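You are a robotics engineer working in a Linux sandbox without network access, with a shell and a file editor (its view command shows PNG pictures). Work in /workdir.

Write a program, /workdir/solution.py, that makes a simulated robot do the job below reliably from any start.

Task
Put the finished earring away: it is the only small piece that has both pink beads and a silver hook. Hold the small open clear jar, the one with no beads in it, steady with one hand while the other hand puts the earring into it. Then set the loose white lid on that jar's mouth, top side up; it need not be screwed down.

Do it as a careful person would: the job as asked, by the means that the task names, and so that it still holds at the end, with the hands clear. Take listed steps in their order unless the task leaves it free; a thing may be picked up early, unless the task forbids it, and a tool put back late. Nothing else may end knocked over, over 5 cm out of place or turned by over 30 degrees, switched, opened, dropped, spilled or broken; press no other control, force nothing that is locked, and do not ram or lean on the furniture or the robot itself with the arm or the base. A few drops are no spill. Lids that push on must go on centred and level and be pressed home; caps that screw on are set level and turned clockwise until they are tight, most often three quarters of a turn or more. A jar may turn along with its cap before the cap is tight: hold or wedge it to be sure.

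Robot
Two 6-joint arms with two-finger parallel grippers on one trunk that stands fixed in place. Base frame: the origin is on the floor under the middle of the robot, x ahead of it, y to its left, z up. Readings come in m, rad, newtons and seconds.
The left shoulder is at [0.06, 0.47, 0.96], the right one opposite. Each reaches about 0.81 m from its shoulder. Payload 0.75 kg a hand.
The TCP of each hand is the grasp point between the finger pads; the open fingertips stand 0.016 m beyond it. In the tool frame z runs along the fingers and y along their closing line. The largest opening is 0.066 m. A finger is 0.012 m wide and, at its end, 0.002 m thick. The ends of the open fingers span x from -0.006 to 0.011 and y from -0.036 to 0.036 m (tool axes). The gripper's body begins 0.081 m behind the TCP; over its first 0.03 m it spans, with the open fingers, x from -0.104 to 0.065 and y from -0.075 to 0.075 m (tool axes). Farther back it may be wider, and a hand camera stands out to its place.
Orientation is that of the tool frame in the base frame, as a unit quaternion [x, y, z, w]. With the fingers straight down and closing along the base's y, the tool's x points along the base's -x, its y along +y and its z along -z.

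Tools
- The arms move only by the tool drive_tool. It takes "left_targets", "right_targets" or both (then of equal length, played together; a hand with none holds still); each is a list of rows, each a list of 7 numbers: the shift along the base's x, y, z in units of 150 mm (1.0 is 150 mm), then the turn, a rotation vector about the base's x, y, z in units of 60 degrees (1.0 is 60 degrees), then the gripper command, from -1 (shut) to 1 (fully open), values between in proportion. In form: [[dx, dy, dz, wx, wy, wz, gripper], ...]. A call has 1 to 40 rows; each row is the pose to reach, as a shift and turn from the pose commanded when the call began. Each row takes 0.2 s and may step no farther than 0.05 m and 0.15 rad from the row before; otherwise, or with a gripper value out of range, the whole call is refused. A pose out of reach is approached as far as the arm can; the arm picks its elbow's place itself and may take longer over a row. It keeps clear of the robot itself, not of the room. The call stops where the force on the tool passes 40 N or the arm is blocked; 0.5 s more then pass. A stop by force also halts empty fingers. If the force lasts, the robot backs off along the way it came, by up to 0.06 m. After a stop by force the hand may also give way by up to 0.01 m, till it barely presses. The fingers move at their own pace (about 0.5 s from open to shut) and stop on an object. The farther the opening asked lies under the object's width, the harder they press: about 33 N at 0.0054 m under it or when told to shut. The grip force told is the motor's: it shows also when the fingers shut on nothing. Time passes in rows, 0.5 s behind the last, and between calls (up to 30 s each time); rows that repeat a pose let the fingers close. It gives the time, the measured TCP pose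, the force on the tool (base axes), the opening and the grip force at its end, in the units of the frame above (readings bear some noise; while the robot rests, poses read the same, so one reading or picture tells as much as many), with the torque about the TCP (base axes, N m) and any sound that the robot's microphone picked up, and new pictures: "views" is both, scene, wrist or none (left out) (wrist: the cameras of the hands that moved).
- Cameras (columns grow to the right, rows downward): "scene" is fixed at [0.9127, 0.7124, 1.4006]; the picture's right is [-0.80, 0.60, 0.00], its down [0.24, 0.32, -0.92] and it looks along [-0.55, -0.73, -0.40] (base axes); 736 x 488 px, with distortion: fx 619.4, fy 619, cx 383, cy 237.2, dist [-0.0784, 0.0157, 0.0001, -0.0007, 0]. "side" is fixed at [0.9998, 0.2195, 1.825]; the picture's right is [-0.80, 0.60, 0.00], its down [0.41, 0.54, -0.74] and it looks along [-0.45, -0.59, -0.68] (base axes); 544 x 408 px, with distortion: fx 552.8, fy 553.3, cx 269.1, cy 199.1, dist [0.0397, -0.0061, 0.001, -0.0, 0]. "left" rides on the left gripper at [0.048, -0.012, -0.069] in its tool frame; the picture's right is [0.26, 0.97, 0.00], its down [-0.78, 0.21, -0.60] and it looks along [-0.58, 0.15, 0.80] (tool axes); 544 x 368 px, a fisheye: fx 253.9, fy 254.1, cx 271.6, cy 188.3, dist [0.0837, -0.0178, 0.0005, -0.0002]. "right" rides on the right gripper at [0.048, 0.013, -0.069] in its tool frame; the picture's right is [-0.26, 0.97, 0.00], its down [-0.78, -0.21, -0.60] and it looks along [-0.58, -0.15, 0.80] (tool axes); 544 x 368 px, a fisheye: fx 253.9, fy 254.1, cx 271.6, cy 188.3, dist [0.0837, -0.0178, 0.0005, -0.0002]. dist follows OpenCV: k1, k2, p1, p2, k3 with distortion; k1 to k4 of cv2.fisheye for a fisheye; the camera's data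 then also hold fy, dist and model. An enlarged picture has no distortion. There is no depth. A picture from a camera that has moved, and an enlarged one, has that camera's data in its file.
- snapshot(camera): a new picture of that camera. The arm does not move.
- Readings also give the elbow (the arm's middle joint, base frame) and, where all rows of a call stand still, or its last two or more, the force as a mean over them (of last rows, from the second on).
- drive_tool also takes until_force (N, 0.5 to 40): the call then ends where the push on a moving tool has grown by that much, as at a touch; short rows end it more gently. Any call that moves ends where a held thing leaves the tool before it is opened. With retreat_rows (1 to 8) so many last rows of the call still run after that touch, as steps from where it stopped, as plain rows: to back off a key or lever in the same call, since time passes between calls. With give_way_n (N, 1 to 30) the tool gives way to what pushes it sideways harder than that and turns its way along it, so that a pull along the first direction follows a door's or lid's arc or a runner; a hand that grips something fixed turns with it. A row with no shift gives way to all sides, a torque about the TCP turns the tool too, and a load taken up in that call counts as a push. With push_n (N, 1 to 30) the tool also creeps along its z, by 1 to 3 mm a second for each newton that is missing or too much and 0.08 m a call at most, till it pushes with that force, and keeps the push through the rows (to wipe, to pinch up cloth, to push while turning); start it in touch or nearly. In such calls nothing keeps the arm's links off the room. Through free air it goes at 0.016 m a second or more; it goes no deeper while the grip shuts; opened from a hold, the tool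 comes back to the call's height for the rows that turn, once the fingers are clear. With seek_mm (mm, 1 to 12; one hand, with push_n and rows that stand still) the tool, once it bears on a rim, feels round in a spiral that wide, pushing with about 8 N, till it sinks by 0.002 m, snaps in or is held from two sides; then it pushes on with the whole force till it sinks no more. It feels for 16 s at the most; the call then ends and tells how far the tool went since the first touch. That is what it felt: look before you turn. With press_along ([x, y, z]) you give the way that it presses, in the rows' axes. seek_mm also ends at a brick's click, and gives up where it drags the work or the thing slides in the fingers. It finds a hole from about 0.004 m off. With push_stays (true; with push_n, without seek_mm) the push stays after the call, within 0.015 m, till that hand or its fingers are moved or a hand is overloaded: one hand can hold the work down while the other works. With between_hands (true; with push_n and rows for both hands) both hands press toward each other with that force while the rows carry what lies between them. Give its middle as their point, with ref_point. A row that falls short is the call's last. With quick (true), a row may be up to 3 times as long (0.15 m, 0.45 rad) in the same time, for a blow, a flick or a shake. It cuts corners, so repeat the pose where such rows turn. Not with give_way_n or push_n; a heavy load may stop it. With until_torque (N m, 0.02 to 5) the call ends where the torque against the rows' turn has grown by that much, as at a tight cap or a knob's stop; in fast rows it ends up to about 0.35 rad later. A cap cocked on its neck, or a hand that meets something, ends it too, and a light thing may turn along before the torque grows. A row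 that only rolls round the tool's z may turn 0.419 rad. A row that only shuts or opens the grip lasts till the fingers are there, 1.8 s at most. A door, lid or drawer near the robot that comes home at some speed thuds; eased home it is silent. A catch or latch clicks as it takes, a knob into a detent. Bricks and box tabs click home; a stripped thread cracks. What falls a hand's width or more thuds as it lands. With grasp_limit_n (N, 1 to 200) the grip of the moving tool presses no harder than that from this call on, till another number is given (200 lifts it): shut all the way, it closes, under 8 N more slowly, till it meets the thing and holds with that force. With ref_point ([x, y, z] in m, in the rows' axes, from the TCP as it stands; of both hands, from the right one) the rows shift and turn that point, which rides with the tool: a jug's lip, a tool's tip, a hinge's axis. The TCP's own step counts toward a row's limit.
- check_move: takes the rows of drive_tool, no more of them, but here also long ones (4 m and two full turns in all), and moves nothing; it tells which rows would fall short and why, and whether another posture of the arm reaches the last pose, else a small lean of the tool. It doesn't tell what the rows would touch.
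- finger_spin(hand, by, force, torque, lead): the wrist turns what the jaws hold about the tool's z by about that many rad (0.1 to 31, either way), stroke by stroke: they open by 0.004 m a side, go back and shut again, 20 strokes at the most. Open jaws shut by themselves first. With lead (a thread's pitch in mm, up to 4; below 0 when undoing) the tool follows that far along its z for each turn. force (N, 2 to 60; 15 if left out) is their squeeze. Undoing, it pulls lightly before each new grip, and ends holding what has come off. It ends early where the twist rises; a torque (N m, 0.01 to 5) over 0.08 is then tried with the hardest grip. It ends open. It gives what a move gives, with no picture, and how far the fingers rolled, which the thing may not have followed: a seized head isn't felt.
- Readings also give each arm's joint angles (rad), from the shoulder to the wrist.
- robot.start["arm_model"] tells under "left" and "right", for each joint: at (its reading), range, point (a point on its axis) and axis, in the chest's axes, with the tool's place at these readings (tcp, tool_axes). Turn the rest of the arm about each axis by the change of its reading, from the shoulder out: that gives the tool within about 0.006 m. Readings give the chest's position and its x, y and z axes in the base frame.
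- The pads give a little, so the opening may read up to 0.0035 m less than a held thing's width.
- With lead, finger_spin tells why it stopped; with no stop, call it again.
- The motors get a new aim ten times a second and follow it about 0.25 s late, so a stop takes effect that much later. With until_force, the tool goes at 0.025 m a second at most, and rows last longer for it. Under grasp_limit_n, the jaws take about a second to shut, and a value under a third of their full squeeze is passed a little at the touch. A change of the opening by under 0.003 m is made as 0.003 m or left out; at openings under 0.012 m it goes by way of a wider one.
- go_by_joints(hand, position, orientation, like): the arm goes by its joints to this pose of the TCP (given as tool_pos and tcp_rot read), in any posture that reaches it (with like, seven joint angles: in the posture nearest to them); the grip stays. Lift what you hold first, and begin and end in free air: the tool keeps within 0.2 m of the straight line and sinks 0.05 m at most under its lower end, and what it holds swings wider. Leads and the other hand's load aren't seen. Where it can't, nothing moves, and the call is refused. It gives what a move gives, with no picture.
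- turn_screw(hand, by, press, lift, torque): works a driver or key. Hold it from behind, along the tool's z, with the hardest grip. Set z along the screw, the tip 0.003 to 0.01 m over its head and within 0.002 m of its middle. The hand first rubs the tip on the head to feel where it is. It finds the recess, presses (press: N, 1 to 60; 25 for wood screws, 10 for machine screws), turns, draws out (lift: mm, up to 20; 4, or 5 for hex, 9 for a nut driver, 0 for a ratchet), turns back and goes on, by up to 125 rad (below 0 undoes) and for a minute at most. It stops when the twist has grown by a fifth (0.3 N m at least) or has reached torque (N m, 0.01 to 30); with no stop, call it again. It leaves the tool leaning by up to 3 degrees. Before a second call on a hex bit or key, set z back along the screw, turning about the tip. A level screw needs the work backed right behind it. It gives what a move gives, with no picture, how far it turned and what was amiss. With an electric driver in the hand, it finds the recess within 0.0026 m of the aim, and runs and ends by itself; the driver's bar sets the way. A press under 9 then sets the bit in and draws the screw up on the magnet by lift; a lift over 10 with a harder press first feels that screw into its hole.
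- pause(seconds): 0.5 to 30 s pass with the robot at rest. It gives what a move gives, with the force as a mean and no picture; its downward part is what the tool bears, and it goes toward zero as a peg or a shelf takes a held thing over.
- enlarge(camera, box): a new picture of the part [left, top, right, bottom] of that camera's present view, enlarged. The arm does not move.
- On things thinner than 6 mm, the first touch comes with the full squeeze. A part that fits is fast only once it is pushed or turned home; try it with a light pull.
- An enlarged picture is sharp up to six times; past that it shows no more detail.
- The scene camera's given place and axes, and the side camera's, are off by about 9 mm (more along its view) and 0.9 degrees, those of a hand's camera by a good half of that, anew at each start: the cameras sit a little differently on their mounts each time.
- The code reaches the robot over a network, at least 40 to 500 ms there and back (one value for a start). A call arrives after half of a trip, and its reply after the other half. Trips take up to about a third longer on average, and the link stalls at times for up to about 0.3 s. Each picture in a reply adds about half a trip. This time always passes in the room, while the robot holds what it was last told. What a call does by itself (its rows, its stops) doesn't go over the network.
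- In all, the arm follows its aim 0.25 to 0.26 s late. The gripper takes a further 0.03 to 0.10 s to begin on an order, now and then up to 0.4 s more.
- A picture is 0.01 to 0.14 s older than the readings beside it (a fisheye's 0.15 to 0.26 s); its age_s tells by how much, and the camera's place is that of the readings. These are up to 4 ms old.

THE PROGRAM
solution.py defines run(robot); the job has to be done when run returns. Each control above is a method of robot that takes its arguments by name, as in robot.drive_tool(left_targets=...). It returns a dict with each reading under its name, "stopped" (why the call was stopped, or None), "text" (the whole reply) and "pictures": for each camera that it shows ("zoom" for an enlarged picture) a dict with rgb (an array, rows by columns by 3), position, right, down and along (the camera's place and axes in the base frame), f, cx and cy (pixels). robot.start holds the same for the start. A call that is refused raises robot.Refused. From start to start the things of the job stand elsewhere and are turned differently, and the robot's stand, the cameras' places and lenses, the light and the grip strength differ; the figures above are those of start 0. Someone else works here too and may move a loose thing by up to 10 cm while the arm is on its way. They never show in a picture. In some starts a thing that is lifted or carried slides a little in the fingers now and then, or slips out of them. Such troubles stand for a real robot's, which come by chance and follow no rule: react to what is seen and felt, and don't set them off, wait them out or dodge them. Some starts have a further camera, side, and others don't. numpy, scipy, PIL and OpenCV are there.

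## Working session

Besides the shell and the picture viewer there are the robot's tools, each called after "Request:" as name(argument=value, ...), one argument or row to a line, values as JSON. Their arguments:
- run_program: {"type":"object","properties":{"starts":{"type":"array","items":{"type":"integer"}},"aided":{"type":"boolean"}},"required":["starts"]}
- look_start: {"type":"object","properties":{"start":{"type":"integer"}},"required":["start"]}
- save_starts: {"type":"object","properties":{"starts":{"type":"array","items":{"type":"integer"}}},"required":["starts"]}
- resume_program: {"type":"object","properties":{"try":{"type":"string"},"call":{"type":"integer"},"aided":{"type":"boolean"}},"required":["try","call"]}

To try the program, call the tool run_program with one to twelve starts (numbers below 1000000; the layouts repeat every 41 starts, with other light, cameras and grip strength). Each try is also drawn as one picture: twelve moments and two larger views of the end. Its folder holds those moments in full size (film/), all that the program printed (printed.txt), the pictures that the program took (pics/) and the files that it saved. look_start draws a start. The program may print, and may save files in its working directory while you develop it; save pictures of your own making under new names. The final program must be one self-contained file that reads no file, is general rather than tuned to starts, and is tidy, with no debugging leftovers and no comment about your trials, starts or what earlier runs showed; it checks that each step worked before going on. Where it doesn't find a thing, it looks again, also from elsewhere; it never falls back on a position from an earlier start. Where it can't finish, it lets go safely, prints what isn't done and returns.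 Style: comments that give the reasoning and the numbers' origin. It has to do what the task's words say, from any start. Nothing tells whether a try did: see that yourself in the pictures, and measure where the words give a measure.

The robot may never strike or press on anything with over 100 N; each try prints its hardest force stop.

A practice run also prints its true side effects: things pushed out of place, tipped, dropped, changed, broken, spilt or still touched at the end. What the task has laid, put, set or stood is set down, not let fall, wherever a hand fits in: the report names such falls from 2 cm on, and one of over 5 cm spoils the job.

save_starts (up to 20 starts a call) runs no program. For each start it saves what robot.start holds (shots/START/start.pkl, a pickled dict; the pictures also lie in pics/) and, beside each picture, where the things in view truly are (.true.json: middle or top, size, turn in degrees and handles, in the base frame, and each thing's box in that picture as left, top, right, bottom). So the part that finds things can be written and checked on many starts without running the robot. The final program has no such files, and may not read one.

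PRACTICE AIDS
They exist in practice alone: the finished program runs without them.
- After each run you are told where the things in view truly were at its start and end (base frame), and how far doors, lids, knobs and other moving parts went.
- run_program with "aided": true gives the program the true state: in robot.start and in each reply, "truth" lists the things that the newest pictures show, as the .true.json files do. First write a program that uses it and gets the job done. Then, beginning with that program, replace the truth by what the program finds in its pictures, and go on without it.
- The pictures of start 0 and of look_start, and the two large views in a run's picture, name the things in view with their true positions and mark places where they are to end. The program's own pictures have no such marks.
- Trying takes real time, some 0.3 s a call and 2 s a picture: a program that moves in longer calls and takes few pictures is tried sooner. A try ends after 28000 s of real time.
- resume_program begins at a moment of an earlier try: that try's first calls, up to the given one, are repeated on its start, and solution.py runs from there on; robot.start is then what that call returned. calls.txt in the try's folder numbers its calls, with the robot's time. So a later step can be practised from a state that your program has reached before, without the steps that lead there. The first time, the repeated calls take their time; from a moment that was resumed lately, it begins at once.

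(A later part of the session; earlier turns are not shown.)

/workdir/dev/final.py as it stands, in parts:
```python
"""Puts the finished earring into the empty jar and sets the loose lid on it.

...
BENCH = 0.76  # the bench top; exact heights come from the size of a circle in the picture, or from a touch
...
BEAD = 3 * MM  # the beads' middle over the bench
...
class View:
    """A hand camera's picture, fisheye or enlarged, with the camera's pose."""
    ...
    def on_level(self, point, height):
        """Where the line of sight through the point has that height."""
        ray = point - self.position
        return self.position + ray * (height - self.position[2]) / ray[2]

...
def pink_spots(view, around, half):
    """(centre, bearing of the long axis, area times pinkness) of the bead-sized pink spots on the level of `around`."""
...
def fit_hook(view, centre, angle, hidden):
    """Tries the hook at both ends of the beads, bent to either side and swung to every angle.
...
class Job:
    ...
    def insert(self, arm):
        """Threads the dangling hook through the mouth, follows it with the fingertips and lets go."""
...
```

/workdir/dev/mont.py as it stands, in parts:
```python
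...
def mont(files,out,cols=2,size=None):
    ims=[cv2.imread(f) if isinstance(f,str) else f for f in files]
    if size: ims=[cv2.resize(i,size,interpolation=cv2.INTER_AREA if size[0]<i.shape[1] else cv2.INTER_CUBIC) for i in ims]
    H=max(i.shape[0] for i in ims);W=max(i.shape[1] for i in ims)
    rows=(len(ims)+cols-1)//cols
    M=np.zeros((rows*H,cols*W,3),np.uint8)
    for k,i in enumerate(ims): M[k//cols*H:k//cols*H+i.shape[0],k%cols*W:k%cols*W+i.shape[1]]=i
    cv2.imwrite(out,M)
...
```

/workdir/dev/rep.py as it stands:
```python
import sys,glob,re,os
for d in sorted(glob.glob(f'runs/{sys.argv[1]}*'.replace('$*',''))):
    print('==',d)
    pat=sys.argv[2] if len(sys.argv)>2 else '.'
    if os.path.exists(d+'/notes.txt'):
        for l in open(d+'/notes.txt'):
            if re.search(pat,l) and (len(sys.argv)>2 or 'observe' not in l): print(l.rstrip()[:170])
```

```bash
cd /workdir && sed -n 900,1480p dev/final.py
```

```text
        hidden = [cylinder(top, UP, radius + MM, top[2] - BENCH) for top, radius in self.posts("jar") if strict]
        fits = []
        for centre, angle, _ in pink_spots(view, guess, 0.035):
            cover, clutter, direction, side = fit_hook(view, centre, angle, hidden)
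            fits.append((2.5 * clutter * strict - cover, centre, direction, side))
        if not fits or -cheapest(fits)[0] < (0.62 if strict else 0.4):
            raise Trouble("the earring is not where it was")
        self.place["earring"], direction, side = best(fits)
        return self.place["earring"], direction, side

    def spot(self, arm, name, guess):
        """The likeliest sighting within the 10 cm by which a thing may be moved, else the guess."""
        for back in (0, 0.08):  # the fingers hide the arm's own side of the aim, so a second look goes there
            self.hover(arm, guess + back * level(arm.shoulder - guess))
            near = [(apart(place, guess) - 0.1 * likeness, place) for likeness, place in self.observe(arm.view())[name]
                    if likeness > 0.13 and apart(place, guess) < 0.13]
            if near:
                return best(near)[0]
        return guess

    def confirm(self, name, guess):
        """Makes sure of the thing at or near the guess with a close look, and measures it."""
        arm = self.nearest(guess)
        if name == "lid" and guess[2] > BENCH + JAR.height:  # it was left on the jar, but may have slid off
            with suppress(Trouble):
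                self.hover(arm, guess)
                return self.measure_round(arm, LID, guess)
            guess = np.r_[guess[:2], BENCH + LID.height]
        seen = self.spot(arm, name, guess)
        self.hover(arm, seen)
        if name == "earring":
            return self.measure_earring(arm, seen, strict=True)
        if name == "lid":
            return self.measure_round(arm, LID, seen)
        for look in LOOKS:
            self.hover(arm, seen, *look)
            fit = close_fit(arm.close_view(seen, 0.055), JAR, seen)
            # Only the open jar shows both edges of its ring at that size and height, give or take the arm's sag.
            if fit and fit.quality > 0.62 and -0.014 < fit.centre[2] - BENCH - JAR.height < 0.022:
                self.place["jar"] = fit.centre
                return fit
        raise Trouble("that is not the jar")

    def surveys(self):
        """(arm, position, axes) of views that cover both arms' reach; those of a hand with a load come last."""
        views = []
        for lean, inward, arm in product((0, 20), (50, 10, -30, -65), self.arms[::-1]):
            way = -arm.outward * inward * DEG
            if arm.load != "jar":
                views.append((arm, arm.shoulder + 0.42 * heading(way) + 0.04 * UP, stance(way + np.pi, lean * DEG)))
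        return sorted(views, key=lambda view: bool(view[0].load))

    def find(self, name):
        """Looks closely at the likeliest places; while that fails, surveys the bench from one pose after another."""
        if name in self.place:
            self.hints[name] = [(np.inf, self.place.pop(name))]
        tried = []
        for survey in [None, *self.surveys()]:
            if survey:
                self.look_from(*survey)
                self.observe(survey[0].view())
            for _ in range(2):
                hints = [hint for hint in self.hints[name] if all(apart(hint[1], place) > 0.03 for place in tried)]
                if hints:
                    tried.append(max(hints, key=lambda hint: hint[0])[1])
                    with suppress(Trouble):
                        return self.confirm(name, tried[-1])
        raise NotFound(f"the {name} was not found")

    # ---- The jar

    def plan_hold(self, arm, leans, depth):
        """Axes for a grip from the side that leaves the mouth free and points toward the other hand."""
        ring, other = self.place["jar"], self.other(arm)
        outline = hand_points(OPEN)
        options = []
        for aside, lean in product(range(-80, 85, 10), leans):
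            axes = stance(bearing(arm.shoulder - ring) + aside * DEG, lean * DEG)
            position = ring - depth * UP - axes @ PADS
            cost = ((lean - leans[0]) / 10) ** 2 + (aside / 60) ** 2 + arm.strain(position, axes, 0.08)
            cost += 2 * shortfall(clearance(position + outline @ axes.T, self.posts("lid")), 0.025, 0.005)
            if other.load == "jar":
                cost += 2 * shortfall(-level(axes[:, 2]) @ level(other.axes[:, 2]), 1, 0.9)
            elif arm is not self.lifter:
                cost += 2 * shortfall(axes[:, 2] @ level(other.shoulder - ring), 0.5, -0.3)
            options.append((cost, axes))
        return best(options)[0]

    def close_in(self, arm, axes, depth):
        """Puts the fingers round the jar with two looks on the way, as they have only 10 mm to spare on each side.

        Gives the jar's ring, or None as soon as a look shows it so far off that a step toward it might sweep into it.
        """
        ring, back = self.place["jar"], -level(axes[:, 2])
        arm.opening = OPEN
        self.travel(arm, ring + 0.06 * UP + 0.03 * back - axes @ PADS, axes)
        for offset, limit in ((0.027 * UP + 0.025 * back, 0.03), (-depth * UP - 0.02 * axes[:, 2], 0.018)):
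            expected, ring = ring, plumb(self.measure_round(arm, JAR, ring), arm.at(PADS))
            if apart(ring, expected) > limit:
                return None
            arm.place(PADS, ring + offset, axes, 3 * MM)
        arm.place(PADS, ring - depth * UP, axes, 1.5 * MM)
        return ring

    def grip_jar(self, arm, leans, depth):
        for _ in range(4):
            ring = self.close_in(arm, self.plan_hold(arm, leans, depth), depth)
            if ring is not None:
                return arm.take("jar", 8, Grasp(arm.axes.T @ (ring - arm.position)))  # 8 N: ample for a small jar
        raise Trouble("the jar does not stay in its place")

    def back_off(self, arm):
        """Lets the jar go, and draws the fingers out along themselves."""
        arm.release(OPEN)
        arm.line(arm.position - 0.06 * arm.axes[:, 2])
        self.rise(arm)

    def carry_jar(self, arm, ring):
        """Takes the jar to a place in the air, upright, with the hand turned toward the other arm."""
        point = arm.grasp.point
        if np.linalg.norm(arm.at(point) - ring) > 0.02:
            way = bearing(ring - arm.shoulder) - 30 * DEG * arm.outward
            axes = about(2, way - bearing(arm.axes[:, 2])) @ arm.axes
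            self.rise(arm, ring[2] - 0.02)
            arm.swing(ring - axes @ point, axes)
        self.place["jar"] = arm.at(point)

    def hand_over_jar(self, giver, grip):
        self.carry_jar(giver, MEETING)
        self.grip_jar(self.other(giver), *grip)
        self.back_off(giver)

    def free_spots(self, arm):
        """(cost, spot) of the places for the jar that both arms reach well, by how far and how littered they are."""
        jar, view = self.place["jar"], arm.view()
        top = TopView(view, jar - JAR.height * UP, 0.24, 2 * MM)
        itself = top.of(view.silhouette(cylinder(jar + NECK * UP, UP, 0.027, 0.06))) > 0
        smooth = np.hypot(*np.gradient(top.of(view.brightness()))) < 0.035  # bare bench; what is hidden is not
        litter = ndimage.uniform_filter(np.float32(~smooth & ~itself), 30)
        # A bench's edge may be anywhere, but the way between things that lie on it is bench too.
        others = [self.place[name] for name in ("lid", "earring") if name in self.place]
        between = [jar + share * (other - jar) for other in others for share in np.linspace(0, 1, 20)]
        return [(apart(spot, jar) + 2 * mess, spot)
                for spot, mess in zip(top.points[::4, ::4].reshape(-1, 3), litter[::4, ::4].ravel())
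                if spot[0] > 0.3 and all(apart(spot, each.shoulder) < SHARED - 0.03 for each in self.arms)
                and any(apart(spot, point) < 0.035 for point in between)
                and all(apart(spot, other) > 0.075 for other in others)]

    def bring_jar(self, *names):
        """Finds the jar. Moves it along the bench if an arm would have to stretch, or if it crowds a named thing."""
        self.find("jar")
        jar = self.place["jar"]
        arm = min(self.arms, key=lambda arm: apart(arm.shoulder, jar))
        crowds = any(apart(jar, self.place[name]) < 0.05 for name in names)  # its radius, and a hand's beside it
        if apart(self.other(arm).shoulder, jar) < SHARED and not crowds:
            return
        self.hover(arm, jar)
        self.measure_round(arm, JAR, jar)
        spots = self.free_spots(arm)
        if spots:
            self.grip_jar(arm, *BY_BODY)
            point = arm.grasp.point
            start = arm.at(point)
            goal = np.r_[best(spots)[0][:2], start[2]]
            axes = about(2, bearing(goal - arm.shoulder) - bearing(start - arm.shoulder)) @ arm.axes  # spares the wrist
            arm.line(arm.position + 0.018 * UP)  # over loose beads and the lid, yet no height to fall from
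            arm.line(goal + 0.018 * UP - axes @ point, axes, 0.01)
            self.let_go_of_jar()

    def let_go_of_jar(self):
        """Leaves the jar standing on the bench, if it is held."""
        holder = self.holding("jar")
        if holder and self.lifter:
            if not self.lifter.load:
                self.hand_over_jar(holder, BY_RING)
            self.set_down(self.lifter)
            self.lifter = None
        elif holder:
            standing = np.r_[holder.position[:2], holder.origins["jar"][0][2]]
            if holder.position[2] > standing[2] + 5 * MM:
                holder.touch_down(np.zeros(3), standing - 0.015 * UP, holder.axes)
            self.place["jar"] = holder.at(holder.grasp.point)
            self.back_off(holder)

    # ---- The earring

    def plan_pick(self, arm, centre, direction):
        """The axes for a pinch across the beads, and the point of the fingertips that meets the bench.

        The fingers should slant 25 degrees toward the hook, so that it later hangs ahead of them.
        """
        outline = hand_points(18 * MM)
        options = []
        for flip, lean, skew, sway in product((0, 1), range(-20, 35, 5), (0, 12, -12, 24, -24), (0, 10, -10)):
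            tilt = lean if flip else -lean
            axes = stance(direction + flip * np.pi + skew * DEG, tilt * DEG, sway * DEG)
            point = TIPS + [np.clip(tilt / 25, -1, 1) * (TIP_HALF - MM), 0, 0]
            position = centre - BEAD * UP - axes @ point
            cost = ((25 - lean) / 40) ** 2 + 0.3 * flip + (skew / 20) ** 2 + (sway / 10) ** 2
            cost += arm.strain(position, axes, 0.1, arm.vantage(centre, axes, point, 0.09))
            cost += 3 * shortfall(clearance(position + outline @ axes.T, self.posts("jar", "lid")), 0.015, 0.002)
            options.append((cost, axes, point))
        return best(options)

    def pick_earring(self, arm):
        centre, planned, _ = self.find("earring")
        self.empty_pink = None
        planned_axes, point = self.plan_pick(arm, centre, planned)
        self.make_room(arm, centre)
        arm.opening = 18 * MM  # 6 mm to spare on each side of the beads
        self.travel(arm, arm.vantage(centre, planned_axes, point, 0.09), planned_axes)
        for back in (0.03, 0):
            centre, direction, _ = self.measure_earring(arm, centre)
            axes = about(2, direction - planned) @ planned_axes
            arm.place(point, centre + 8 * MM * UP - back * axes[:, 2], axes, 2 * MM)
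        centre, direction, side = self.measure_earring(arm, centre)
        # The touch gives the bench's exact height, and with it the picture gives the beads' exact place.
        for _ in range(4):
            axes = about(2, direction - planned) @ planned_axes
            if not arm.touch_down(point, centre - 0.025 * UP, axes):
                raise Trouble("the bench was not felt")
            centre, direction, side = self.measure_earring(arm, np.r_[centre[:2], arm.at(point)[2] + BEAD])
            along, across, _ = about(2, -direction) @ (centre - arm.at(point))
            if abs(along) < 1.6 * MM and abs(across) < 3.5 * MM:  # the closing fingers mend a miss across
                break
            arm.line(arm.position + 8 * MM * UP)
            arm.place(point, centre + 5 * MM * UP, axes)
        loop = point + arm.axes.T @ (BEAD * UP + PIVOT * heading(direction))
        axis, tail = (arm.axes.T @ heading(direction + angle) for angle in (0, -side * np.pi / 2))
        arm.take("earring", 12, Grasp(loop, axis, tail))  # 12 N: firm on smooth beads, a third of the full squeeze
        self.rise(arm)

    def plan_insert(self, arm):
        """Axes with the beads pointing steeply down into the jar, and the hand clear of the one that holds it."""
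        other = self.other(arm)
        outline, holder = hand_points(8 * MM), other.position + hand_points(46 * MM) @ other.axes.T
        options = []
        for facing, lean in product(range(0, 360, 10), range(-45, 50, 5)):
            axes = stance(facing * DEG, lean * DEG)
            position = self.place["jar"] + 6 * MM * UP - axes @ TIPS
            steepness = np.arcsin(-(axes @ arm.grasp.axis)[2])
            cost = arm.strain(position, axes, 0.06, arm.vantage(self.place["jar"], axes, TIPS, 0.08))
            cost += (lean / 30) ** 2 + shortfall(steepness, 45 * DEG, 10 * DEG)
            if np.isfinite(cost):
                points = position + outline @ axes.T
                gap = np.linalg.norm(points[16:, None] - holder, axis=2).min()  # all but the fingers' last 4 cm
                cost += 2 * shortfall(gap, 0.04, 0.015) + shortfall(clearance(points, []), 0.03, 0.01)
            options.append((cost, axes))
        return best(options)[0]

    def insert(self, arm):
        """Threads the dangling hook through the mouth, follows it with the fingertips and lets go."""
        ring, axes, (loop, _, tail) = self.place["jar"], self.plan_insert(arm), arm.grasp
        hook = loop + 4.5 * MM * tail  # as it hangs, its tail stands out 14 mm to one side, its bow 5 mm to the other
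        self.travel(arm, arm.vantage(ring, axes, hook, 0.08) + 0.02 * level(arm.shoulder - ring), axes)
        for height in (0.08, 0.043):  # each arm has its own error, so this hand measures the jar for itself
            arm.line(arm.vantage(ring, axes, hook, height), axes)
            ring = plumb(self.measure_round(arm, JAR, ring), arm.at(hook))
        rim = ring + NECK * UP
        arm.place(hook, rim + 29 * MM * UP, axes)  # the hook's length
        arm.place(hook, rim + 8 * MM * UP, axes, 2 * MM, step=6 * MM)
        end = rim + deepest(axes, axes @ (loop - TIPS)) + MM * axes @ tail
        arm.place(TIPS, end, axes, 2 * MM, tries=2, step=5 * MM)
        arm.release(11 * MM)
        self.place["earring"] = np.r_[ring[:2], BENCH + BEAD]  # if it has missed the jar, the search begins here
        arm.line(arm.position + 0.05 * UP)
< truncated lines 267-287 >
...jar"], *look)
            fit = self.measure_round(arm, JAR, self.place["jar"])
            floor = fit.centre - (JAR.height - 5 * MM) * fit.axis
            spots = pink_spots(arm.close_view(floor, 0.04), floor, 0.035)
            if any(apart(centre, floor) < 21 * MM for centre, *_ in spots):
                return True
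        return False

    def stow_earring(self):
        if self.earring_in_jar():
            return
        if not self.lifter and self.holding("earring"):
            self.bring_jar()
        elif not self.lifter:
            self.find("earring")
            self.bring_jar("earring")
        arm = self.holding("earring") or self.lifter or self.nearest(self.place["earring"])
        holder = self.other(arm)
        if not self.lifter and apart(holder.shoulder, self.place["jar"]) > SHARED + 0.04:
            if arm.load:
                self.set_down(arm)
            self.grip_jar(arm, *BY_RING)
            self.lifter = arm
        if arm.load == "jar":
            self.hand_over_jar(arm, BY_FOOT)
        if not arm.load:
            self.pick_earring(arm)
        if self.lifter:
            self.carry_jar(holder, MEETING)
        else:
            self.make_room(holder, self.place["jar"])
            self.grip_jar(holder, *BY_BODY)
        self.empty_pink = self.pink_in_jar(holder)
        self.insert(arm)
        if not self.earring_in_jar():
            raise Trouble("the earring is not seen in the jar")

    # ---- The lid

    def lid_on_jar(self):
        """True if the lid was last seen nearer the height of the jar's mouth than that of the bench."""
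        return self.place["lid"][2] > BENCH + 0.04

    def lid_picks(self, arm, lean):
        """(cost, axes) of the grips round the lid, with the hand leant that far."""
        lid, outline = self.place["lid"], hand_points(0.06)
        posts = [] if self.lid_on_jar() else self.posts("jar")
        options = []
        for facing in range(0, 360, 10):
            axes = stance(facing * DEG, lean)
            position = lid - 6 * MM * UP - axes @ TIPS
            cost = arm.strain(position, axes, 0.09, arm.vantage(lid, axes, TIPS, 0.055), margin=0.35)
            cost += 3 * shortfall(clearance(position + outline @ axes.T, posts), 0.02, 0.003)
            options.append((cost + 0.15 * arm.twist(position, axes), axes))
        return options

    def lid_settings(self, arm, lean):
        """(cost, axes, side) of the poses at the jar. The lid is low on that side, in line with the arm's sweep."""
        ring = self.place["jar"]
        outward = level(ring - arm.shoulder)
        options = []
        for facing, side in product(range(0, 360, 10), (1, -1)):
            axes = turn(-side * TILT * outward) @ stance(facing * DEG, lean)
            position = ring + 12 * MM * UP + 0.01 * outward - axes @ TIPS
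            cost = arm.strain(position, axes, 0.07, arm.vantage(ring, axes, TIPS, 0.08), margin=0.35)
            cost += abs(axes[:, 1] @ outward)  # so that a finger, not friction, takes the catch
            options.append((cost + 0.15 * arm.twist(position, axes), axes, side))
        return options

    def pick_lid(self):
        """Takes the lid by its wall. A lean of about 28 degrees lets the camera see the jar's ring under it."""
        self.find("lid")
        arm, lean = best([(cheapest(self.lid_picks(arm, lean))[0] + 2 * cheapest(self.lid_settings(arm, lean))[0]
                           + ((lean / DEG - 28) / 20) ** 2, arm, lean)
                          for arm, lean in product(self.arms, np.arange(20, 55, 5) * DEG)])
        planned, = best(self.lid_picks(arm, lean))
        lid, corner = self.place["lid"], TIPS + [TIP_HALF, 0, 0]  # the leant fingertips' lowest point
        on_bench = not self.lid_on_jar()  # askew on the jar, its tilt in the picture is its own, not the hand's
        self.make_room(arm, lid)
        arm.opening = 0.062
        self.travel(arm, np.r_[lid[:2], max(CARRY, lid[2] + 0.06)] - planned @ corner, planned)
        arm.line(arm.vantage(lid, planned, corner, 0.055), planned)
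        for height in (0.025, -0.005):
            fit = self.measure_round(arm, LID, lid)
            lid = plumb(fit, arm.at(corner)) if on_bench else fit.centre
            if height > 0:  # squares the hand to the lid as seen, at another lean if the joints need it
                square = turn(np.cross(UP, fit.axis)) @ planned
                leant = [(abs(more) / 8, square @ about(1, more * DEG)) for more in range(-12, 13, 4)]
                axes, = best([(cost + arm.strain(lid - axes @ corner, axes), axes) for cost, axes in leant])
            target = lid + 3 * MM * level(axes[:, 0])  # puts the pads' middle on the lid's widest part
            arm.place(corner, target + height * UP, axes, 2 * MM)
        # The pads should cover the whole of the low wall.
        if on_bench:
            arm.touch_down(corner, target - 0.02 * UP, axes, 3 * MM)
        else:
            arm.nudge(corner, target - 11 * MM * UP, 1.5 * MM)
        top = arm.axes.T @ (lid - arm.position) * [1, 0, 1]  # the closing fingers centre it
        arm.take("lid", 12, Grasp(top, arm.axes.T @ fit.axis))  # 12 N: firm, and no strain on a thin lid
        return arm

    def lid_holds_fast(self, arm):
        """Lifts the lid off the jar. If the jar comes along, the lid was seated after all, and both are put back."""
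        position, axes, ring = arm.position, arm.axes, self.place["jar"]
        arm.origins["lid"] = position - (JAR.height + SEAT - LID.height) * UP, axes
        arm.line(position + 0.045 * UP)  # from this height on, the camera sees the whole ring under the lid
        if close_fit(arm.close_view(ring, 0.055), JAR, ring, [self.held_lid(arm)]):
            return False
        arm.line(position + 0.012 * UP, axes, 0.01)
        arm.touch_down(np.zeros(3), position - 0.012 * UP, axes, 3 * MM)
        arm.release(0.06)
        return True

    def measure_held_lid(self, arm):
        """Renews the grasp from a picture, as the lid may have slid. The pads keep it centred between them."""
        top, axis = arm.at(arm.grasp.point), arm.axes @ arm.grasp.axis
        view = arm.close_view(top, 0.04)
        image = view.brightness()
        fits = [fit_round(view, image, SHADED_LID, top + arm.axes @ shift, axis, 0.1, arm.axes[:, 1])
                for shift in np.array([[0, 0, 0], [4, 0, 0], [-4, 0, 0], [0, 0, 4], [0, 0, -4]]) * MM]
        fit = max(fits, key=lambda fit: fit.quality - np.linalg.norm(fit.centre - top) / 0.03)
        if fit.quality < 0.5:
            self.set_down(arm)
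            raise Trouble("the lid has shifted in the fingers")
        arm.grasp = Grasp(arm.axes.T @ (fit.centre - arm.position), arm.axes.T @ fit.axis)

    @staticmethod
    def held_lid(arm):
        """The held lid as a body that hides part of the picture, a millimetre larger all round."""
        top, axis, _ = arm.grasp
        return cylinder(arm.at(top + MM * axis), arm.axes @ axis, 23.5 * MM, LID.height + 2 * MM)

    def align_lid(self, arm, ring, axes, side):
        """Turns the hand until the camera shows the lid tilted by TILT against the jar, from close over it.

        Gives the jar's ring and axis, the way to the lid's low side, and the hand's axes.
        """
        for count in range(7):
            self.measure_held_lid(arm)
            top, axis, _ = arm.grasp
            radius = 0.04 if (arm.at(top) - ring)[2] < 0.075 else 0.055
            fit = self.measure_round(arm, JAR, ring, radius, [self.held_lid(arm)])
            ring, low = plumb(fit, arm.at(top)), side * heading(arm.q[0] + np.pi / 2)
            twist = np.cross(arm.axes @ axis, unit(fit.axis + np.tan(TILT) * low))
            # The fits' own scatter is a degree or two, so the demand eases with each look.
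            if np.linalg.norm(twist) < (2 + 0.7 * count) * DEG and 0.05 < (arm.at(top) - ring)[2] < 0.068:
                return ring, fit.axis, low, axes
            axes = turn(twist) @ arm.axes
            arm.place(top, arm.vantage(ring, axes, top, 0.059) + axes @ top, axes, 3 * MM)
        raise Trouble("the lid does not line up with the jar")

    def find_ring_under(self, arm, guess, upright, low):
        """The jar's ring under the held lid, or None if too little of it matches."""
        view = arm.close_view(guess, 0.045)
        frame = MM * np.array([low, np.cross(UP, low), upright])
        guesses = [(guess + shift @ frame, upright) for shift in product(range(-6, 7, 3), (-1.5, 1.5), (-2, 1, 4))]
        image = view.brightness([self.held_lid(arm)])
        fit = best_fit(view, image, SHADED_JAR, guesses, tilt_doubt=0.005, pinned=upright)
        return fit.centre if fit.quality >= 0.55 * min(fit.seen / 0.6, 1) else None

    def set_lid(self, arm):
        """Hooks the lid over the neck and lets it go. Gives the jar's ring and axis.

        The lid's mouth is barely wider than the neck, less than the hand can aim. So it starts 5 mm to its low side and
        sweeps 6 mm past the middle: the low wall catches the neck and takes the light jar along, centred under it.
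        """
        cost, axes, side = cheapest(self.lid_settings(arm, np.arcsin(-arm.grasp.axis[0])))
        if cost > 3:
            self.set_down(arm)
            raise Trouble("the jar is out of this hand's reach")
        ring, height = self.place["jar"], NECK - 0.5 * MM  # for the middle of the lid's mouth
        self.make_room(arm, ring)
        self.travel(arm, arm.vantage(ring, axes, arm.grasp.point, 0.09), axes)
        for _ in range(3):
            ring, upright, low, axes = self.align_lid(arm, ring, axes, side)
            top, axis, _ = arm.grasp
            start = ring + height * UP + LID.height * unit(UP + np.tan(TILT) * low) + 5 * MM * low
            arm.place(top, start + 5 * MM * UP, axes, 2 * MM)
            arm.nudge(top, start)
            arm.sweep(top, -side * (11 * MM + (arm.at(top) - start) @ low))
            mouth = arm.at(top - LID.height * axis)
            under = mouth - (mouth - ring)[2] * upright
            seen = self.find_ring_under(arm, under, upright, low)
            ring = np.r_[mouth[:2], ring[2]]
            behind = 0 if seen is None else (under - seen) @ low  # only the offset along the sweep shows clearly
            if abs(behind) < 3.5 * MM:  # over half of the 6 mm would be a miss; check_lid judges the rest
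                # Let go, the lid may lodge with its high edge on the rim. The finger at its low side pushes it home.
                arm.release(0.052)  # 4 mm to spare on each side
                arm.sweep(top, -side * 7 * MM)
                arm.grip(0.06)
                return np.r_[(arm.at(top - LID.height * axis) + 4 * MM * low)[:2], ring[2]], upright
            # A lid that has passed over the neck was too high; one that has pushed the jar ahead was too low.
            ring, height = ring - behind * low, height + np.sign(behind) * 1.5 * MM
            arm.line(arm.position + 0.02 * UP)
            arm.place(top, arm.vantage(ring, axes, top, 0.059) + axes @ top, axes, 3 * MM)
        raise Trouble("the lid does not catch on the neck")

    def check_lid(self, arm, ring, upright):
        """Judges by the lid's highest edge, which stands 6 mm too high if it has lodged on the neck's rim."""
        self.place["jar"], self.place["lid"] = ring, ring + SEAT * UP
        arm.line(arm.position + 0.04 * UP)
        seat = self.place["lid"] + 0.04 * (UP - upright)  # where the camera, with the hand's own tilt, will see it
        view = arm.close_view(seat, 0.045)
        tilts = 0.2 * np.array([[0, 0, 0], [1, 0, 0], [-1, 0, 0], [0, 1, 0], [0, -1, 0]])
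        guesses = [(seat + height * UP, turn(tilt) @ upright) for height in (0, 4 * MM) for tilt in tilts]
        fit = best_fit(view, view.brightness(), SHADED_LID, guesses, tilt_doubt=0.2, search=3.5 * MM)
        highest = ((fit.centre + 21 * MM * spokes(fit.axis) - seat) @ upright).max()
        if fit.quality < 0.5 or highest > 4.5 * MM:
            raise Trouble("the lid is not seated")

    def close_jar(self):
        self.let_go_of_jar()
        if self.holding("lid") or "jar" not in self.place:
            self.bring_jar()
        arm = self.holding("lid")
        if not arm:
            arm = self.pick_lid()
            if self.lid_on_jar() and self.lid_holds_fast(arm):
                return
            self.rise(arm)
        self.check_lid(arm, *self.set_lid(arm))

    # ---- Troubles

    def note_loss(self, arm):
        """Fingers that have closed further have lost their load. The search for it begins under them."""
        name, tips = arm.load, arm.at(TIPS)
        if name and arm.width < 0.7 * WIDTHS[name][0]:
            arm.load = None
            self.place[name] = np.r_[tips[:2], BENCH + {"jar": JAR.height, "lid": LID.height, "earring": BEAD}[name]]
            if name == "lid" and "jar" in self.place and apart(tips, self.place["jar"]) < 0.05:
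                self.place[name] = self.place["jar"] + SEAT * UP

    def retreat(self):
        """Takes the hands up and away, but keeps hold of a jar that is in the air or still to be checked."""
        for arm in sorted(self.arms, key=lambda arm: arm.load == "jar"):
            arm.setbacks.append(arm.q)
            with suppress(*self.troubles):
                arm.rest()
                self.note_loss(arm)
                if arm.load != "jar":
                    self.rise(arm)
                elif not self.lifter and (self.empty_pink is None or self.holding("earring")):
                    self.make_room(arm, arm.position)
                    self.let_go_of_jar()
        if not self.holding("jar"):
            self.lifter = None

    def attempt(self, step):
        """True if the step works within six tries; a fruitless search of the whole bench counts for three."""
        tries = 6
        while tries > 0:
            try:
                step()
                return True
            except self.troubles as trouble:
                print(f"{step.__name__}: {trouble}")
                tries -= 3 if isinstance(trouble, NotFound) else 1
                self.retreat()
        return False

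    def clear_away(self):
        """Sets down whatever is still held, and takes both hands clear."""
        for name in ("earring", "lid"):
            if self.holding(name):
                self.set_down(self.holding(name))
        self.let_go_of_jar()
        for arm in self.arms:
            self.park(arm)


def run(robot):
    job = Job(robot)
    with suppress(*job.troubles):
        job.find("lid")  # so that the hands keep clear of it; it is looked for again when it is needed
    if not job.attempt(job.stow_earring):
        print("Not done: the earring is not in the jar, and the lid is not on.")
    elif not job.attempt(job.close_jar):
        print("Not done: the earring is in the jar, but the lid is not seated on it.")
    if not job.attempt(job.clear_away):
        print("Not done: the hands are not clear.")
```

```bash
cd /workdir && sed -n 1160,1195p dev/final.py; cat dev/wrap2.py; cat dev/ed.py; cat dev/replay.py; cat dev/mont.py; cat dev/faults; python dev/rep.py 056 '!!'
```

```text
        arm.place(hook, rim + 8 * MM * UP, axes, 2 * MM, step=6 * MM)
        end = rim + deepest(axes, axes @ (loop - TIPS)) + MM * axes @ tail
        arm.place(TIPS, end, axes, 2 * MM, tries=2, step=5 * MM)
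        arm.release(11 * MM)
        self.place["earring"] = np.r_[ring[:2], BENCH + BEAD]  # if it has missed the jar, the search begins here
        arm.line(arm.position + 0.05 * UP)

    def pink_in_jar(self, holder):
        """The pink that the holding hand sees through the wall, in the jar's lowest 14 mm."""
        layer = holder.at(holder.grasp.point) - (JAR.height - 14 * MM) * UP
        return pink_amount(holder.view(), cylinder(layer, UP, 23 * MM, 16 * MM))

    def earring_in_jar(self):
        """True if the earring has been taken to the jar and is seen in it."""
        if self.empty_pink is None or self.holding("earring"):
            return False
        holder = self.holding("jar")
        if holder:
            self.park(self.other(holder))
            if self.pink_in_jar(holder) - self.empty_pink > 1.5 * MM ** 2:  # a third of the earring's
                return True
            self.let_go_of_jar()
        # The jar's label can hide the beads from the side, so a look from above decides.
        self.find("jar")
        arm = self.nearest(self.place["jar"])
        for look in LOOKS:
            self.hover(arm, self.place["jar"], *look)
            fit = self.measure_round(arm, JAR, self.place["jar"])
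            floor = fit.centre - (JAR.height - 5 * MM) * fit.axis
            spots = pink_spots(arm.close_view(floor, 0.04), floor, 0.035)
            if any(apart(centre, floor) < 21 * MM for centre, *_ in spots):
                return True
        return False

    def stow_earring(self):
        if self.earring_in_jar():
import sys; sys.path.insert(0,'/workdir/dev')
import final as F, pickle, inspect, numpy as np
np.set_printoptions(suppress=True,linewidth=200)
REC=[];T={};J=None;LAST={}
MODE=open('/workdir/dev/mode').read().strip()
def fmt(x):
    if isinstance(x,np.ndarray): return 'M' if x.ndim>1 else np.round(x*1000,1)
    if isinstance(x,(float,np.floating)): return round(float(x),3)
    if isinstance(x,F.Arm): return x.side
    if isinstance(x,F.Round): return x.name
    if isinstance(x,(tuple,list)): return '('+' '.join(str(fmt(y)) for y in x)+')'
    return x
def note(*a):
    with open('notes.txt','a') as f: print(*map(fmt,a),file=f)
def stack(n=5): return [f.function for f in inspect.stack(0)[2:14] if f.function not in('logged','view_','drive_')][:n]
def log(owner,name,args=True):
    f=getattr(owner,name)
    def logged(*a,**k):
        try: r=f(*a,**k)
        except Exception as e:
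            note(' x',name,repr(e));raise
        note(' '+name,'<'+stack()[0],*([x for x in a if isinstance(x,(F.Arm,F.Round,str))]),'->',r);return r
    logged.__name__=name
    setattr(owner,name,logged)
for n in ('measure_round','measure_earring','confirm','earring_in_jar','set_down','hand_over_jar','find_ring_under','stow_earring','close_jar','clear_away','lid_holds_fast'): log(F.Job,n)
for n in ('best_fit','close_fit'): log(F,n)
log(F.Arm,'touch_down')
_take=F.Arm.take
def take(self,name,force,grasp):
    try: _take(self,name,force,grasp)
    finally: note('take',self.side,name,self.width,grasp)
F.Arm.take=take
_held=F.Job.measure_held_lid
def measure_held_lid(self,arm):
    _held(self,arm);note(' in hand',arm.grasp)
F.Job.measure_held_lid=measure_held_lid
_pink=F.Job.pink_in_jar
def pink_in_jar(self,h):
    r=_pink(self,h);note(' pink',r*1e6);return r
F.Job.pink_in_jar=pink_in_jar
_check=F.Job.check_lid
def check_lid(self,arm,ring,upright):
    note(' seat at',ring+F.SEAT*F.UP+0.04*(F.UP-upright),upright);_check(self,arm,ring,upright)
    LAST['n']=LAST.get('n',0)+1
    if MODE=='repick' and LAST['n']<3: raise F.Trouble('forced')
F.Job.check_lid=check_lid
_sweep=F.Arm.sweep
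def sweep(self,point,distance):
    def tr(tag):
        self.robot.snapshot(camera=self.side)
        if 'jar lid' in T and 'spare bead jar' in T:
            d=T['jar lid']-T['spare bead jar'];l=F.heading(self.q[0])
            note('   '+tag,'true lid-jar (rad,tan,z)',np.array([d@l,d@np.cross(F.UP,l),d[2]]),'jar',T['spare bead jar'],'dist',distance)
    if self.load and MODE in('short','shortonly'):
        LAST['s']=LAST.get('s',0)+1
        if LAST['s']==1: distance-=np.sign(distance)*0.0095
    if not self.load:
        tr('before push')
        if MODE=='shortonly' and LAST['s']==1: return
    _sweep(self,point,distance)
F.Arm.sweep=sweep
_under=F.Job.find_ring_under
def under(self,*a):
    r=_under(self,*a)
    return None if MODE in('short','shortonly') and LAST['s']==1 else r
F.Job.find_ring_under=under
_view=F.Arm.view
def view_(self,picture=None):
    st=stack(4)
    if picture is self.first_picture and st[0]=='close_view': return _view(self,picture)
    picture=picture or self.robot.snapshot(camera=self.side)['pictures'][self.side]
    v=_view(self,picture)
    REC.append(dict(picture=picture,position=v.position,axes=v.axes,tool=(self.position,self.axes),width=self.width,side=self.side,stack=st,place=dict(J.place) if J else {},truth=dict(T),extra=dict(grasp=tuple(self.grasp or ()))))
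    if 'jar lid' in T and 'spare bead jar' in T and ('find_ring_under' in st or 'check_lid' in st):
        d=T['jar lid']-T['spare bead jar'];l=F.heading(self.q[0])
        note('   true lid-jar (rad,tan,z)',np.array([d@l,d@np.cross(F.UP,l),d[2]]),'jar',T['spare bead jar'])
    return v
F.Arm.view=view_
_init=F.Job.__init__
def __init__(self,robot):
    global J
    _init(self,robot);J=self
F.Job.__init__=__init__
class Spy:
    def __init__(s,r): s.r=r
    def __getattr__(s,n):
        a=getattr(s.r,n)
        if n not in ('snapshot','enlarge','drive_tool'): return a
        def f(**k):
            rep=a(**k);LAST['r']=rep
            for t in rep.get('truth',[]): T[t['name']]=np.array(t['centre'])
            return rep
        return f
_drive=F.Arm.drive
FAULT=[]
def drive_(self,poses,**o):
    if FAULT and FAULT[1] in stack(9) and (self.load or FAULT[0]=='stop'):
        LAST['k']=LAST.get('k',0)+1
        if LAST['k']==int(FAULT[2]):
            note('!! inject',*FAULT)
            if FAULT[0]=='slip':
                keep=self.opening;self.opening=min(.066,self.width+.012);_drive(self,[self.aim]*3)
                self.opening=keep;_drive(self,[self.aim]*8)
            raise F.Trouble('injected '+' '.join(FAULT))
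    try: _drive(self,poses,**o)
    finally:
        st=stack();r=LAST['r'];oth='left' if self.side=='right' else 'right'
        with open('drive.txt','a') as f: print(round(r['t'],1),self.side[0],'/'.join(x[:9] for x in st if x not in('follow','attempt','run')),np.round(self.position*1000,1),'aim',np.round((self.aim[0]-self.position)*1000).astype(int),'q',np.round(self.q,2),'F',r[self.side+'_force'],r[oth+'_force'],'w',self.width,'STOP' if r['stopped'] else '',file=f)
F.Arm.drive=drive_
_retreat=F.Job.retreat
def retreat(self):
    note('!! retreat',sys.exc_info()[1]);_retreat(self)
F.Job.retreat=retreat
def run(robot):
    if MODE=='faults':
        import os
        for i,l in enumerate(open('/workdir/dev/faults').read().strip().split('\n')):
            try: os.mkdir(f'/tmp/faults/{i}')
            except FileExistsError: continue
            FAULT[:]=l.split();break
    if MODE in('lid','repick','short','shortonly'): F.Job.stow_earring=lambda self: self.find('jar')
    try: F.run(Spy(robot))
    finally: pickle.dump(REC,open('rec.pkl','wb'))
def sub(path, old, new, n=1):
    path='/workdir/dev/'+path+'.py'
    s=open(path).read()
    assert s.count(old)==n,(path,old,s.count(old))
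    open(path,'w').write(s.replace(old,new))
def func(path, name, new):
    """replace a method or function by name"""
    import re
    path='/workdir/dev/'+path+'.py'
    s=open(path).read()
    m=re.search(r'^( *)def '+name+r'\(',s,re.M);assert m,name
    ind=m.group(1)
    e=re.search(r'^(?: {0,%d}\S)'%len(ind),s[m.end():].split('\n',1)[1],re.M)
    end=len(s) if not e else s.index('\n',m.end())+1+e.start()
    tail='\n' if ind else '\n\n'
    open(path,'w').write(s[:m.start()]+(new.strip('\n')+'\n'+tail if new else '')+s[end:])
import sys; sys.path.insert(0,'dev')
from final import *
import pickle,json
np.set_printoptions(precision=1,suppress=True,linewidth=200)
def pose(p): return np.array(p['position']),turn(rotvec(np.transpose([p[k] for k in('right','down','along')])))
def views(run,ref,side):
    r=[r for r in pickle.load(open(f'runs/{ref}/rec.pkl','rb')) if r['side']==side][0]
    gp,ga=pose(r['picture'])
    def get(n):
        p=json.load(open(f'runs/{run}/pics/{n:03d}_zoom.json'));p['rgb']=cv2.imread(f'runs/{run}/pics/{n:03d}_zoom.png')[...,::-1]
        cp,ca=pose(p);M=ca@ga.T
        v=View(p,cp+M@(r['position']-gp),M@r['axes']);v.tool=(cp+M@(r['tool'][0]-gp),M@r['tool'][1]);return v
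    return get
import sys,cv2,numpy as np
def mont(files,out,cols=2,size=None):
    ims=[cv2.imread(f) if isinstance(f,str) else f for f in files]
    if size: ims=[cv2.resize(i,size,interpolation=cv2.INTER_AREA if size[0]<i.shape[1] else cv2.INTER_CUBIC) for i in ims]
    H=max(i.shape[0] for i in ims);W=max(i.shape[1] for i in ims)
    rows=(len(ims)+cols-1)//cols
    M=np.zeros((rows*H,cols*W,3),np.uint8)
    for k,i in enumerate(ims): M[k//cols*H:k//cols*H+i.shape[0],k%cols*W:k%cols*W+i.shape[1]]=i
    cv2.imwrite(out,M)
if __name__=='__main__':
    mont(sys.argv[3:],sys.argv[1],int(sys.argv[2]))
slip insert 3
slip insert 4
slip insert 2
slip insert 1
stop bring_jar 12
slip set_lid 1
== runs/056_start258
!! retreat the jar is not where it was
!! inject slip set_lid 1
!! retreat injected slip set_lid 1
== runs/056_start261
!! inject slip insert 3
!! retreat injected slip insert 3
== runs/056_start264
!! retreat the jar is not where it was
== runs/056_start267
!! inject slip insert 4
!! retreat injected slip insert 4
== runs/056_start270
!! inject slip insert 2
!! retreat injected slip insert 2
!! retreat the earring was not found
!! retreat the earring was not found
== runs/056_start276
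!! inject slip insert 1
!! retreat injected slip insert 1
!! retreat the jar is not where it was
!! retreat the jar is not where it was
!! retreat the earring is not where it was
!! retreat the earring is not where it was
```

```bash
cd /workdir && ls shots | head -50; python - <<'E'
import json,glob,collections
c=collections.Counter()
for f in glob.glob('shots/*/pics/*scene*.true.json'):
    d=json.load(open(f))
    for t in (d if isinstance(d,list) else d.get('things',d)):
        c[t['name']]+=1
print(c)
E
cat > /tmp/e.py <<'E'
import sys; sys.path.insert(0,'/workdir/dev')
from final import *
import pickle
from mont import mont
ims=[]
for run,idx in (('056_start270',(27,31,104)),('056_start276',range(45,100))):
    R=pickle.load(open(f'/workdir/runs/{run}/rec.pkl','rb'))
    for i in idx:
        if i>=len(R): continue
        r=R[i]
        if 'measure_earring' not in r['stack']: continue
        v=View(r['picture'],r['position'],r['axes'])
        g=r['place'].get('earring')
        t=[x for k,x in r['truth'].items() if 'earring' in k and 'finished' in k]
        mid=v.on_level(v.position+v.axes[:,2],BENCH+BEAD)
        cen=v.on_level(v.position+v.axes@np.r_[(np.array(v.grey.shape[::-1])/2-v.centre)/v.f,1],BENCH+BEAD if g is None else g[2])
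        out=[]
        for c,a,am in pink_spots(v,cen,0.035):
            out.append((np.round(am*1e6,1),np.round(fit_hook(v,c,a,[]),2)))
        print(run,i,r['stack'],out)
        im=cv2.resize(np.ascontiguousarray(r['picture']['rgb'][...,::-1]),(360,360));cv2.putText(im,f'{run[-3:]} {i}',(5,20),0,.6,(0,0,255),2);ims.append(im)
mont(ims[:20],'/tmp/m2.png',5)
E
python /tmp/e.py
```

```text
0
1
10
11
12
13
14
15
16
17
18
19
2
20
21
22
23
24
25
26
27
28
29
3
30
31
32
33
34
35
36
37
38
39
4
40
41
42
5
6
7
8
82
9
Counter({'ear hook': 113, 'bead link': 57, 'sorting dish': 52, 'spare bead jar': 44, 'jar lid': 44, 'bead drop': 40, 'round-nose pliers handle': 40, 'round-nose pliers': 39, 'head pin': 37, 'bead earring': 35, 'steel bangle': 8, 'brass bangle': 5, 'heart charm': 3, 'flat-nose pliers': 3, 'flat-nose pliers handle': 3, 'sponge': 2, 'gift box lid': 1, 'phone': 1, 'kitchen scale tare button': 1, 'faceted bead': 1})
056_start270 27 ['close_view', 'measure_earring', 'confirm', 'find'] [(np.float64(11.5), array([ 0.81,  0.07,  6.17, -1.  ]))]
056_start270 31 ['close_view', 'measure_earring', 'confirm', 'find'] [(np.float64(10.0), array([ 0.5 ,  0.06,  6.19, -1.  ]))]
056_start270 104 ['close_view', 'measure_earring', 'confirm', 'find'] [(np.float64(10.1), array([ 0.51,  0.06,  6.19, -1.  ]))]
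056_start276 49 ['close_view', 'measure_earring', 'confirm', 'find'] [(np.float64(9.0), array([0.96, 0.01, 1.08, 1.  ]))]
056_start276 59 ['close_view', 'measure_earring', 'confirm', 'find'] [(np.float64(8.4), array([0.96, 0.01, 1.08, 1.  ]))]
056_start276 60 ['close_view', 'measure_earring', 'pick_earring', 'stow_earring'] [(np.float64(8.1), array([0.96, 0.02, 1.02, 1.  ]))]
056_start276 61 ['close_view', 'measure_earring', 'pick_earring', 'stow_earring'] [(np.float64(7.8), array([0.97, 0.01, 1.06, 1.  ]))]
056_start276 62 ['close_view', 'measure_earring', 'pick_earring', 'stow_earring'] [(np.float64(8.0), array([0.62, 0.01, 1.08, 1.  ]))]
056_start276 63 ['close_view', 'measure_earring', 'pick_earring', 'stow_earring'] [(np.float64(6.7), array([0.38, 0.02, 4.21, 1.  ]))]
056_start276 65 ['close_view', 'measure_earring', 'confirm', 'find'] [(np.float64(8.4), array([0.97, 0.01, 1.07, 1.  ]))]
056_start276 75 ['close_view', 'measure_earring', 'confirm', 'find'] [(np.float64(8.7), array([0.97, 0.01, 1.08, 1.  ]))]
056_start276 76 ['close_view', 'measure_earring', 'pick_earring', 'stow_earring'] []
056_start276 77 ['close_view', 'measure_earring', 'pick_earring', 'stow_earring'] [(np.float64(8.1), array([0.93, 0.01, 1.11, 1.  ]))]
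056_start276 78 ['close_view', 'measure_earring', 'pick_earring', 'stow_earring'] [(np.float64(7.9), array([0.6 , 0.01, 1.07, 1.  ]))]
056_start276 79 ['close_view', 'measure_earring', 'pick_earring', 'stow_earring'] [(np.float64(7.4), array([0.41, 0.03, 1.12, 1.  ]))]
056_start276 80 ['close_view', 'measure_earring', 'pick_earring', 'stow_earring'] [(np.float64(7.5), array([0.42, 0.03, 1.07, 1.  ]))]
056_start276 81 ['close_view', 'measure_earring', 'pick_earring', 'stow_earring'] [(np.float64(7.4), array([0.39, 0.01, 1.09, 1.  ]))]
056_start276 83 ['close_view', 'measure_earring', 'confirm', 'find'] [(np.float64(8.2), array([0.96, 0.01, 1.09, 1.  ]))]
056_start276 93 ['close_view', 'measure_earring', 'confirm', 'find'] [(np.float64(8.5), array([0.97, 0.01, 1.08, 1.  ]))]
056_start276 94 ['close_view', 'measure_earring', 'pick_earring', 'stow_earring'] [(np.float64(8.5), array([0.96, 0.01, 1.06, 1.  ]))]
056_start276 95 ['close_view', 'measure_earring', 'pick_earring', 'stow_earring'] [(np.float64(10.0), array([0.98, 0.02, 1.06, 1.  ]))]
056_start276 96 ['close_view', 'measure_earring', 'pick_earring', 'stow_earring'] [(np.float64(9.9), array([0.98, 0.03, 0.98, 1.  ]))]
056_start276 97 ['close_view', 'measure_earring', 'pick_earring', 'stow_earring'] [(np.float64(11.2), array([0.82, 0.03, 1.05, 1.  ]))]
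```

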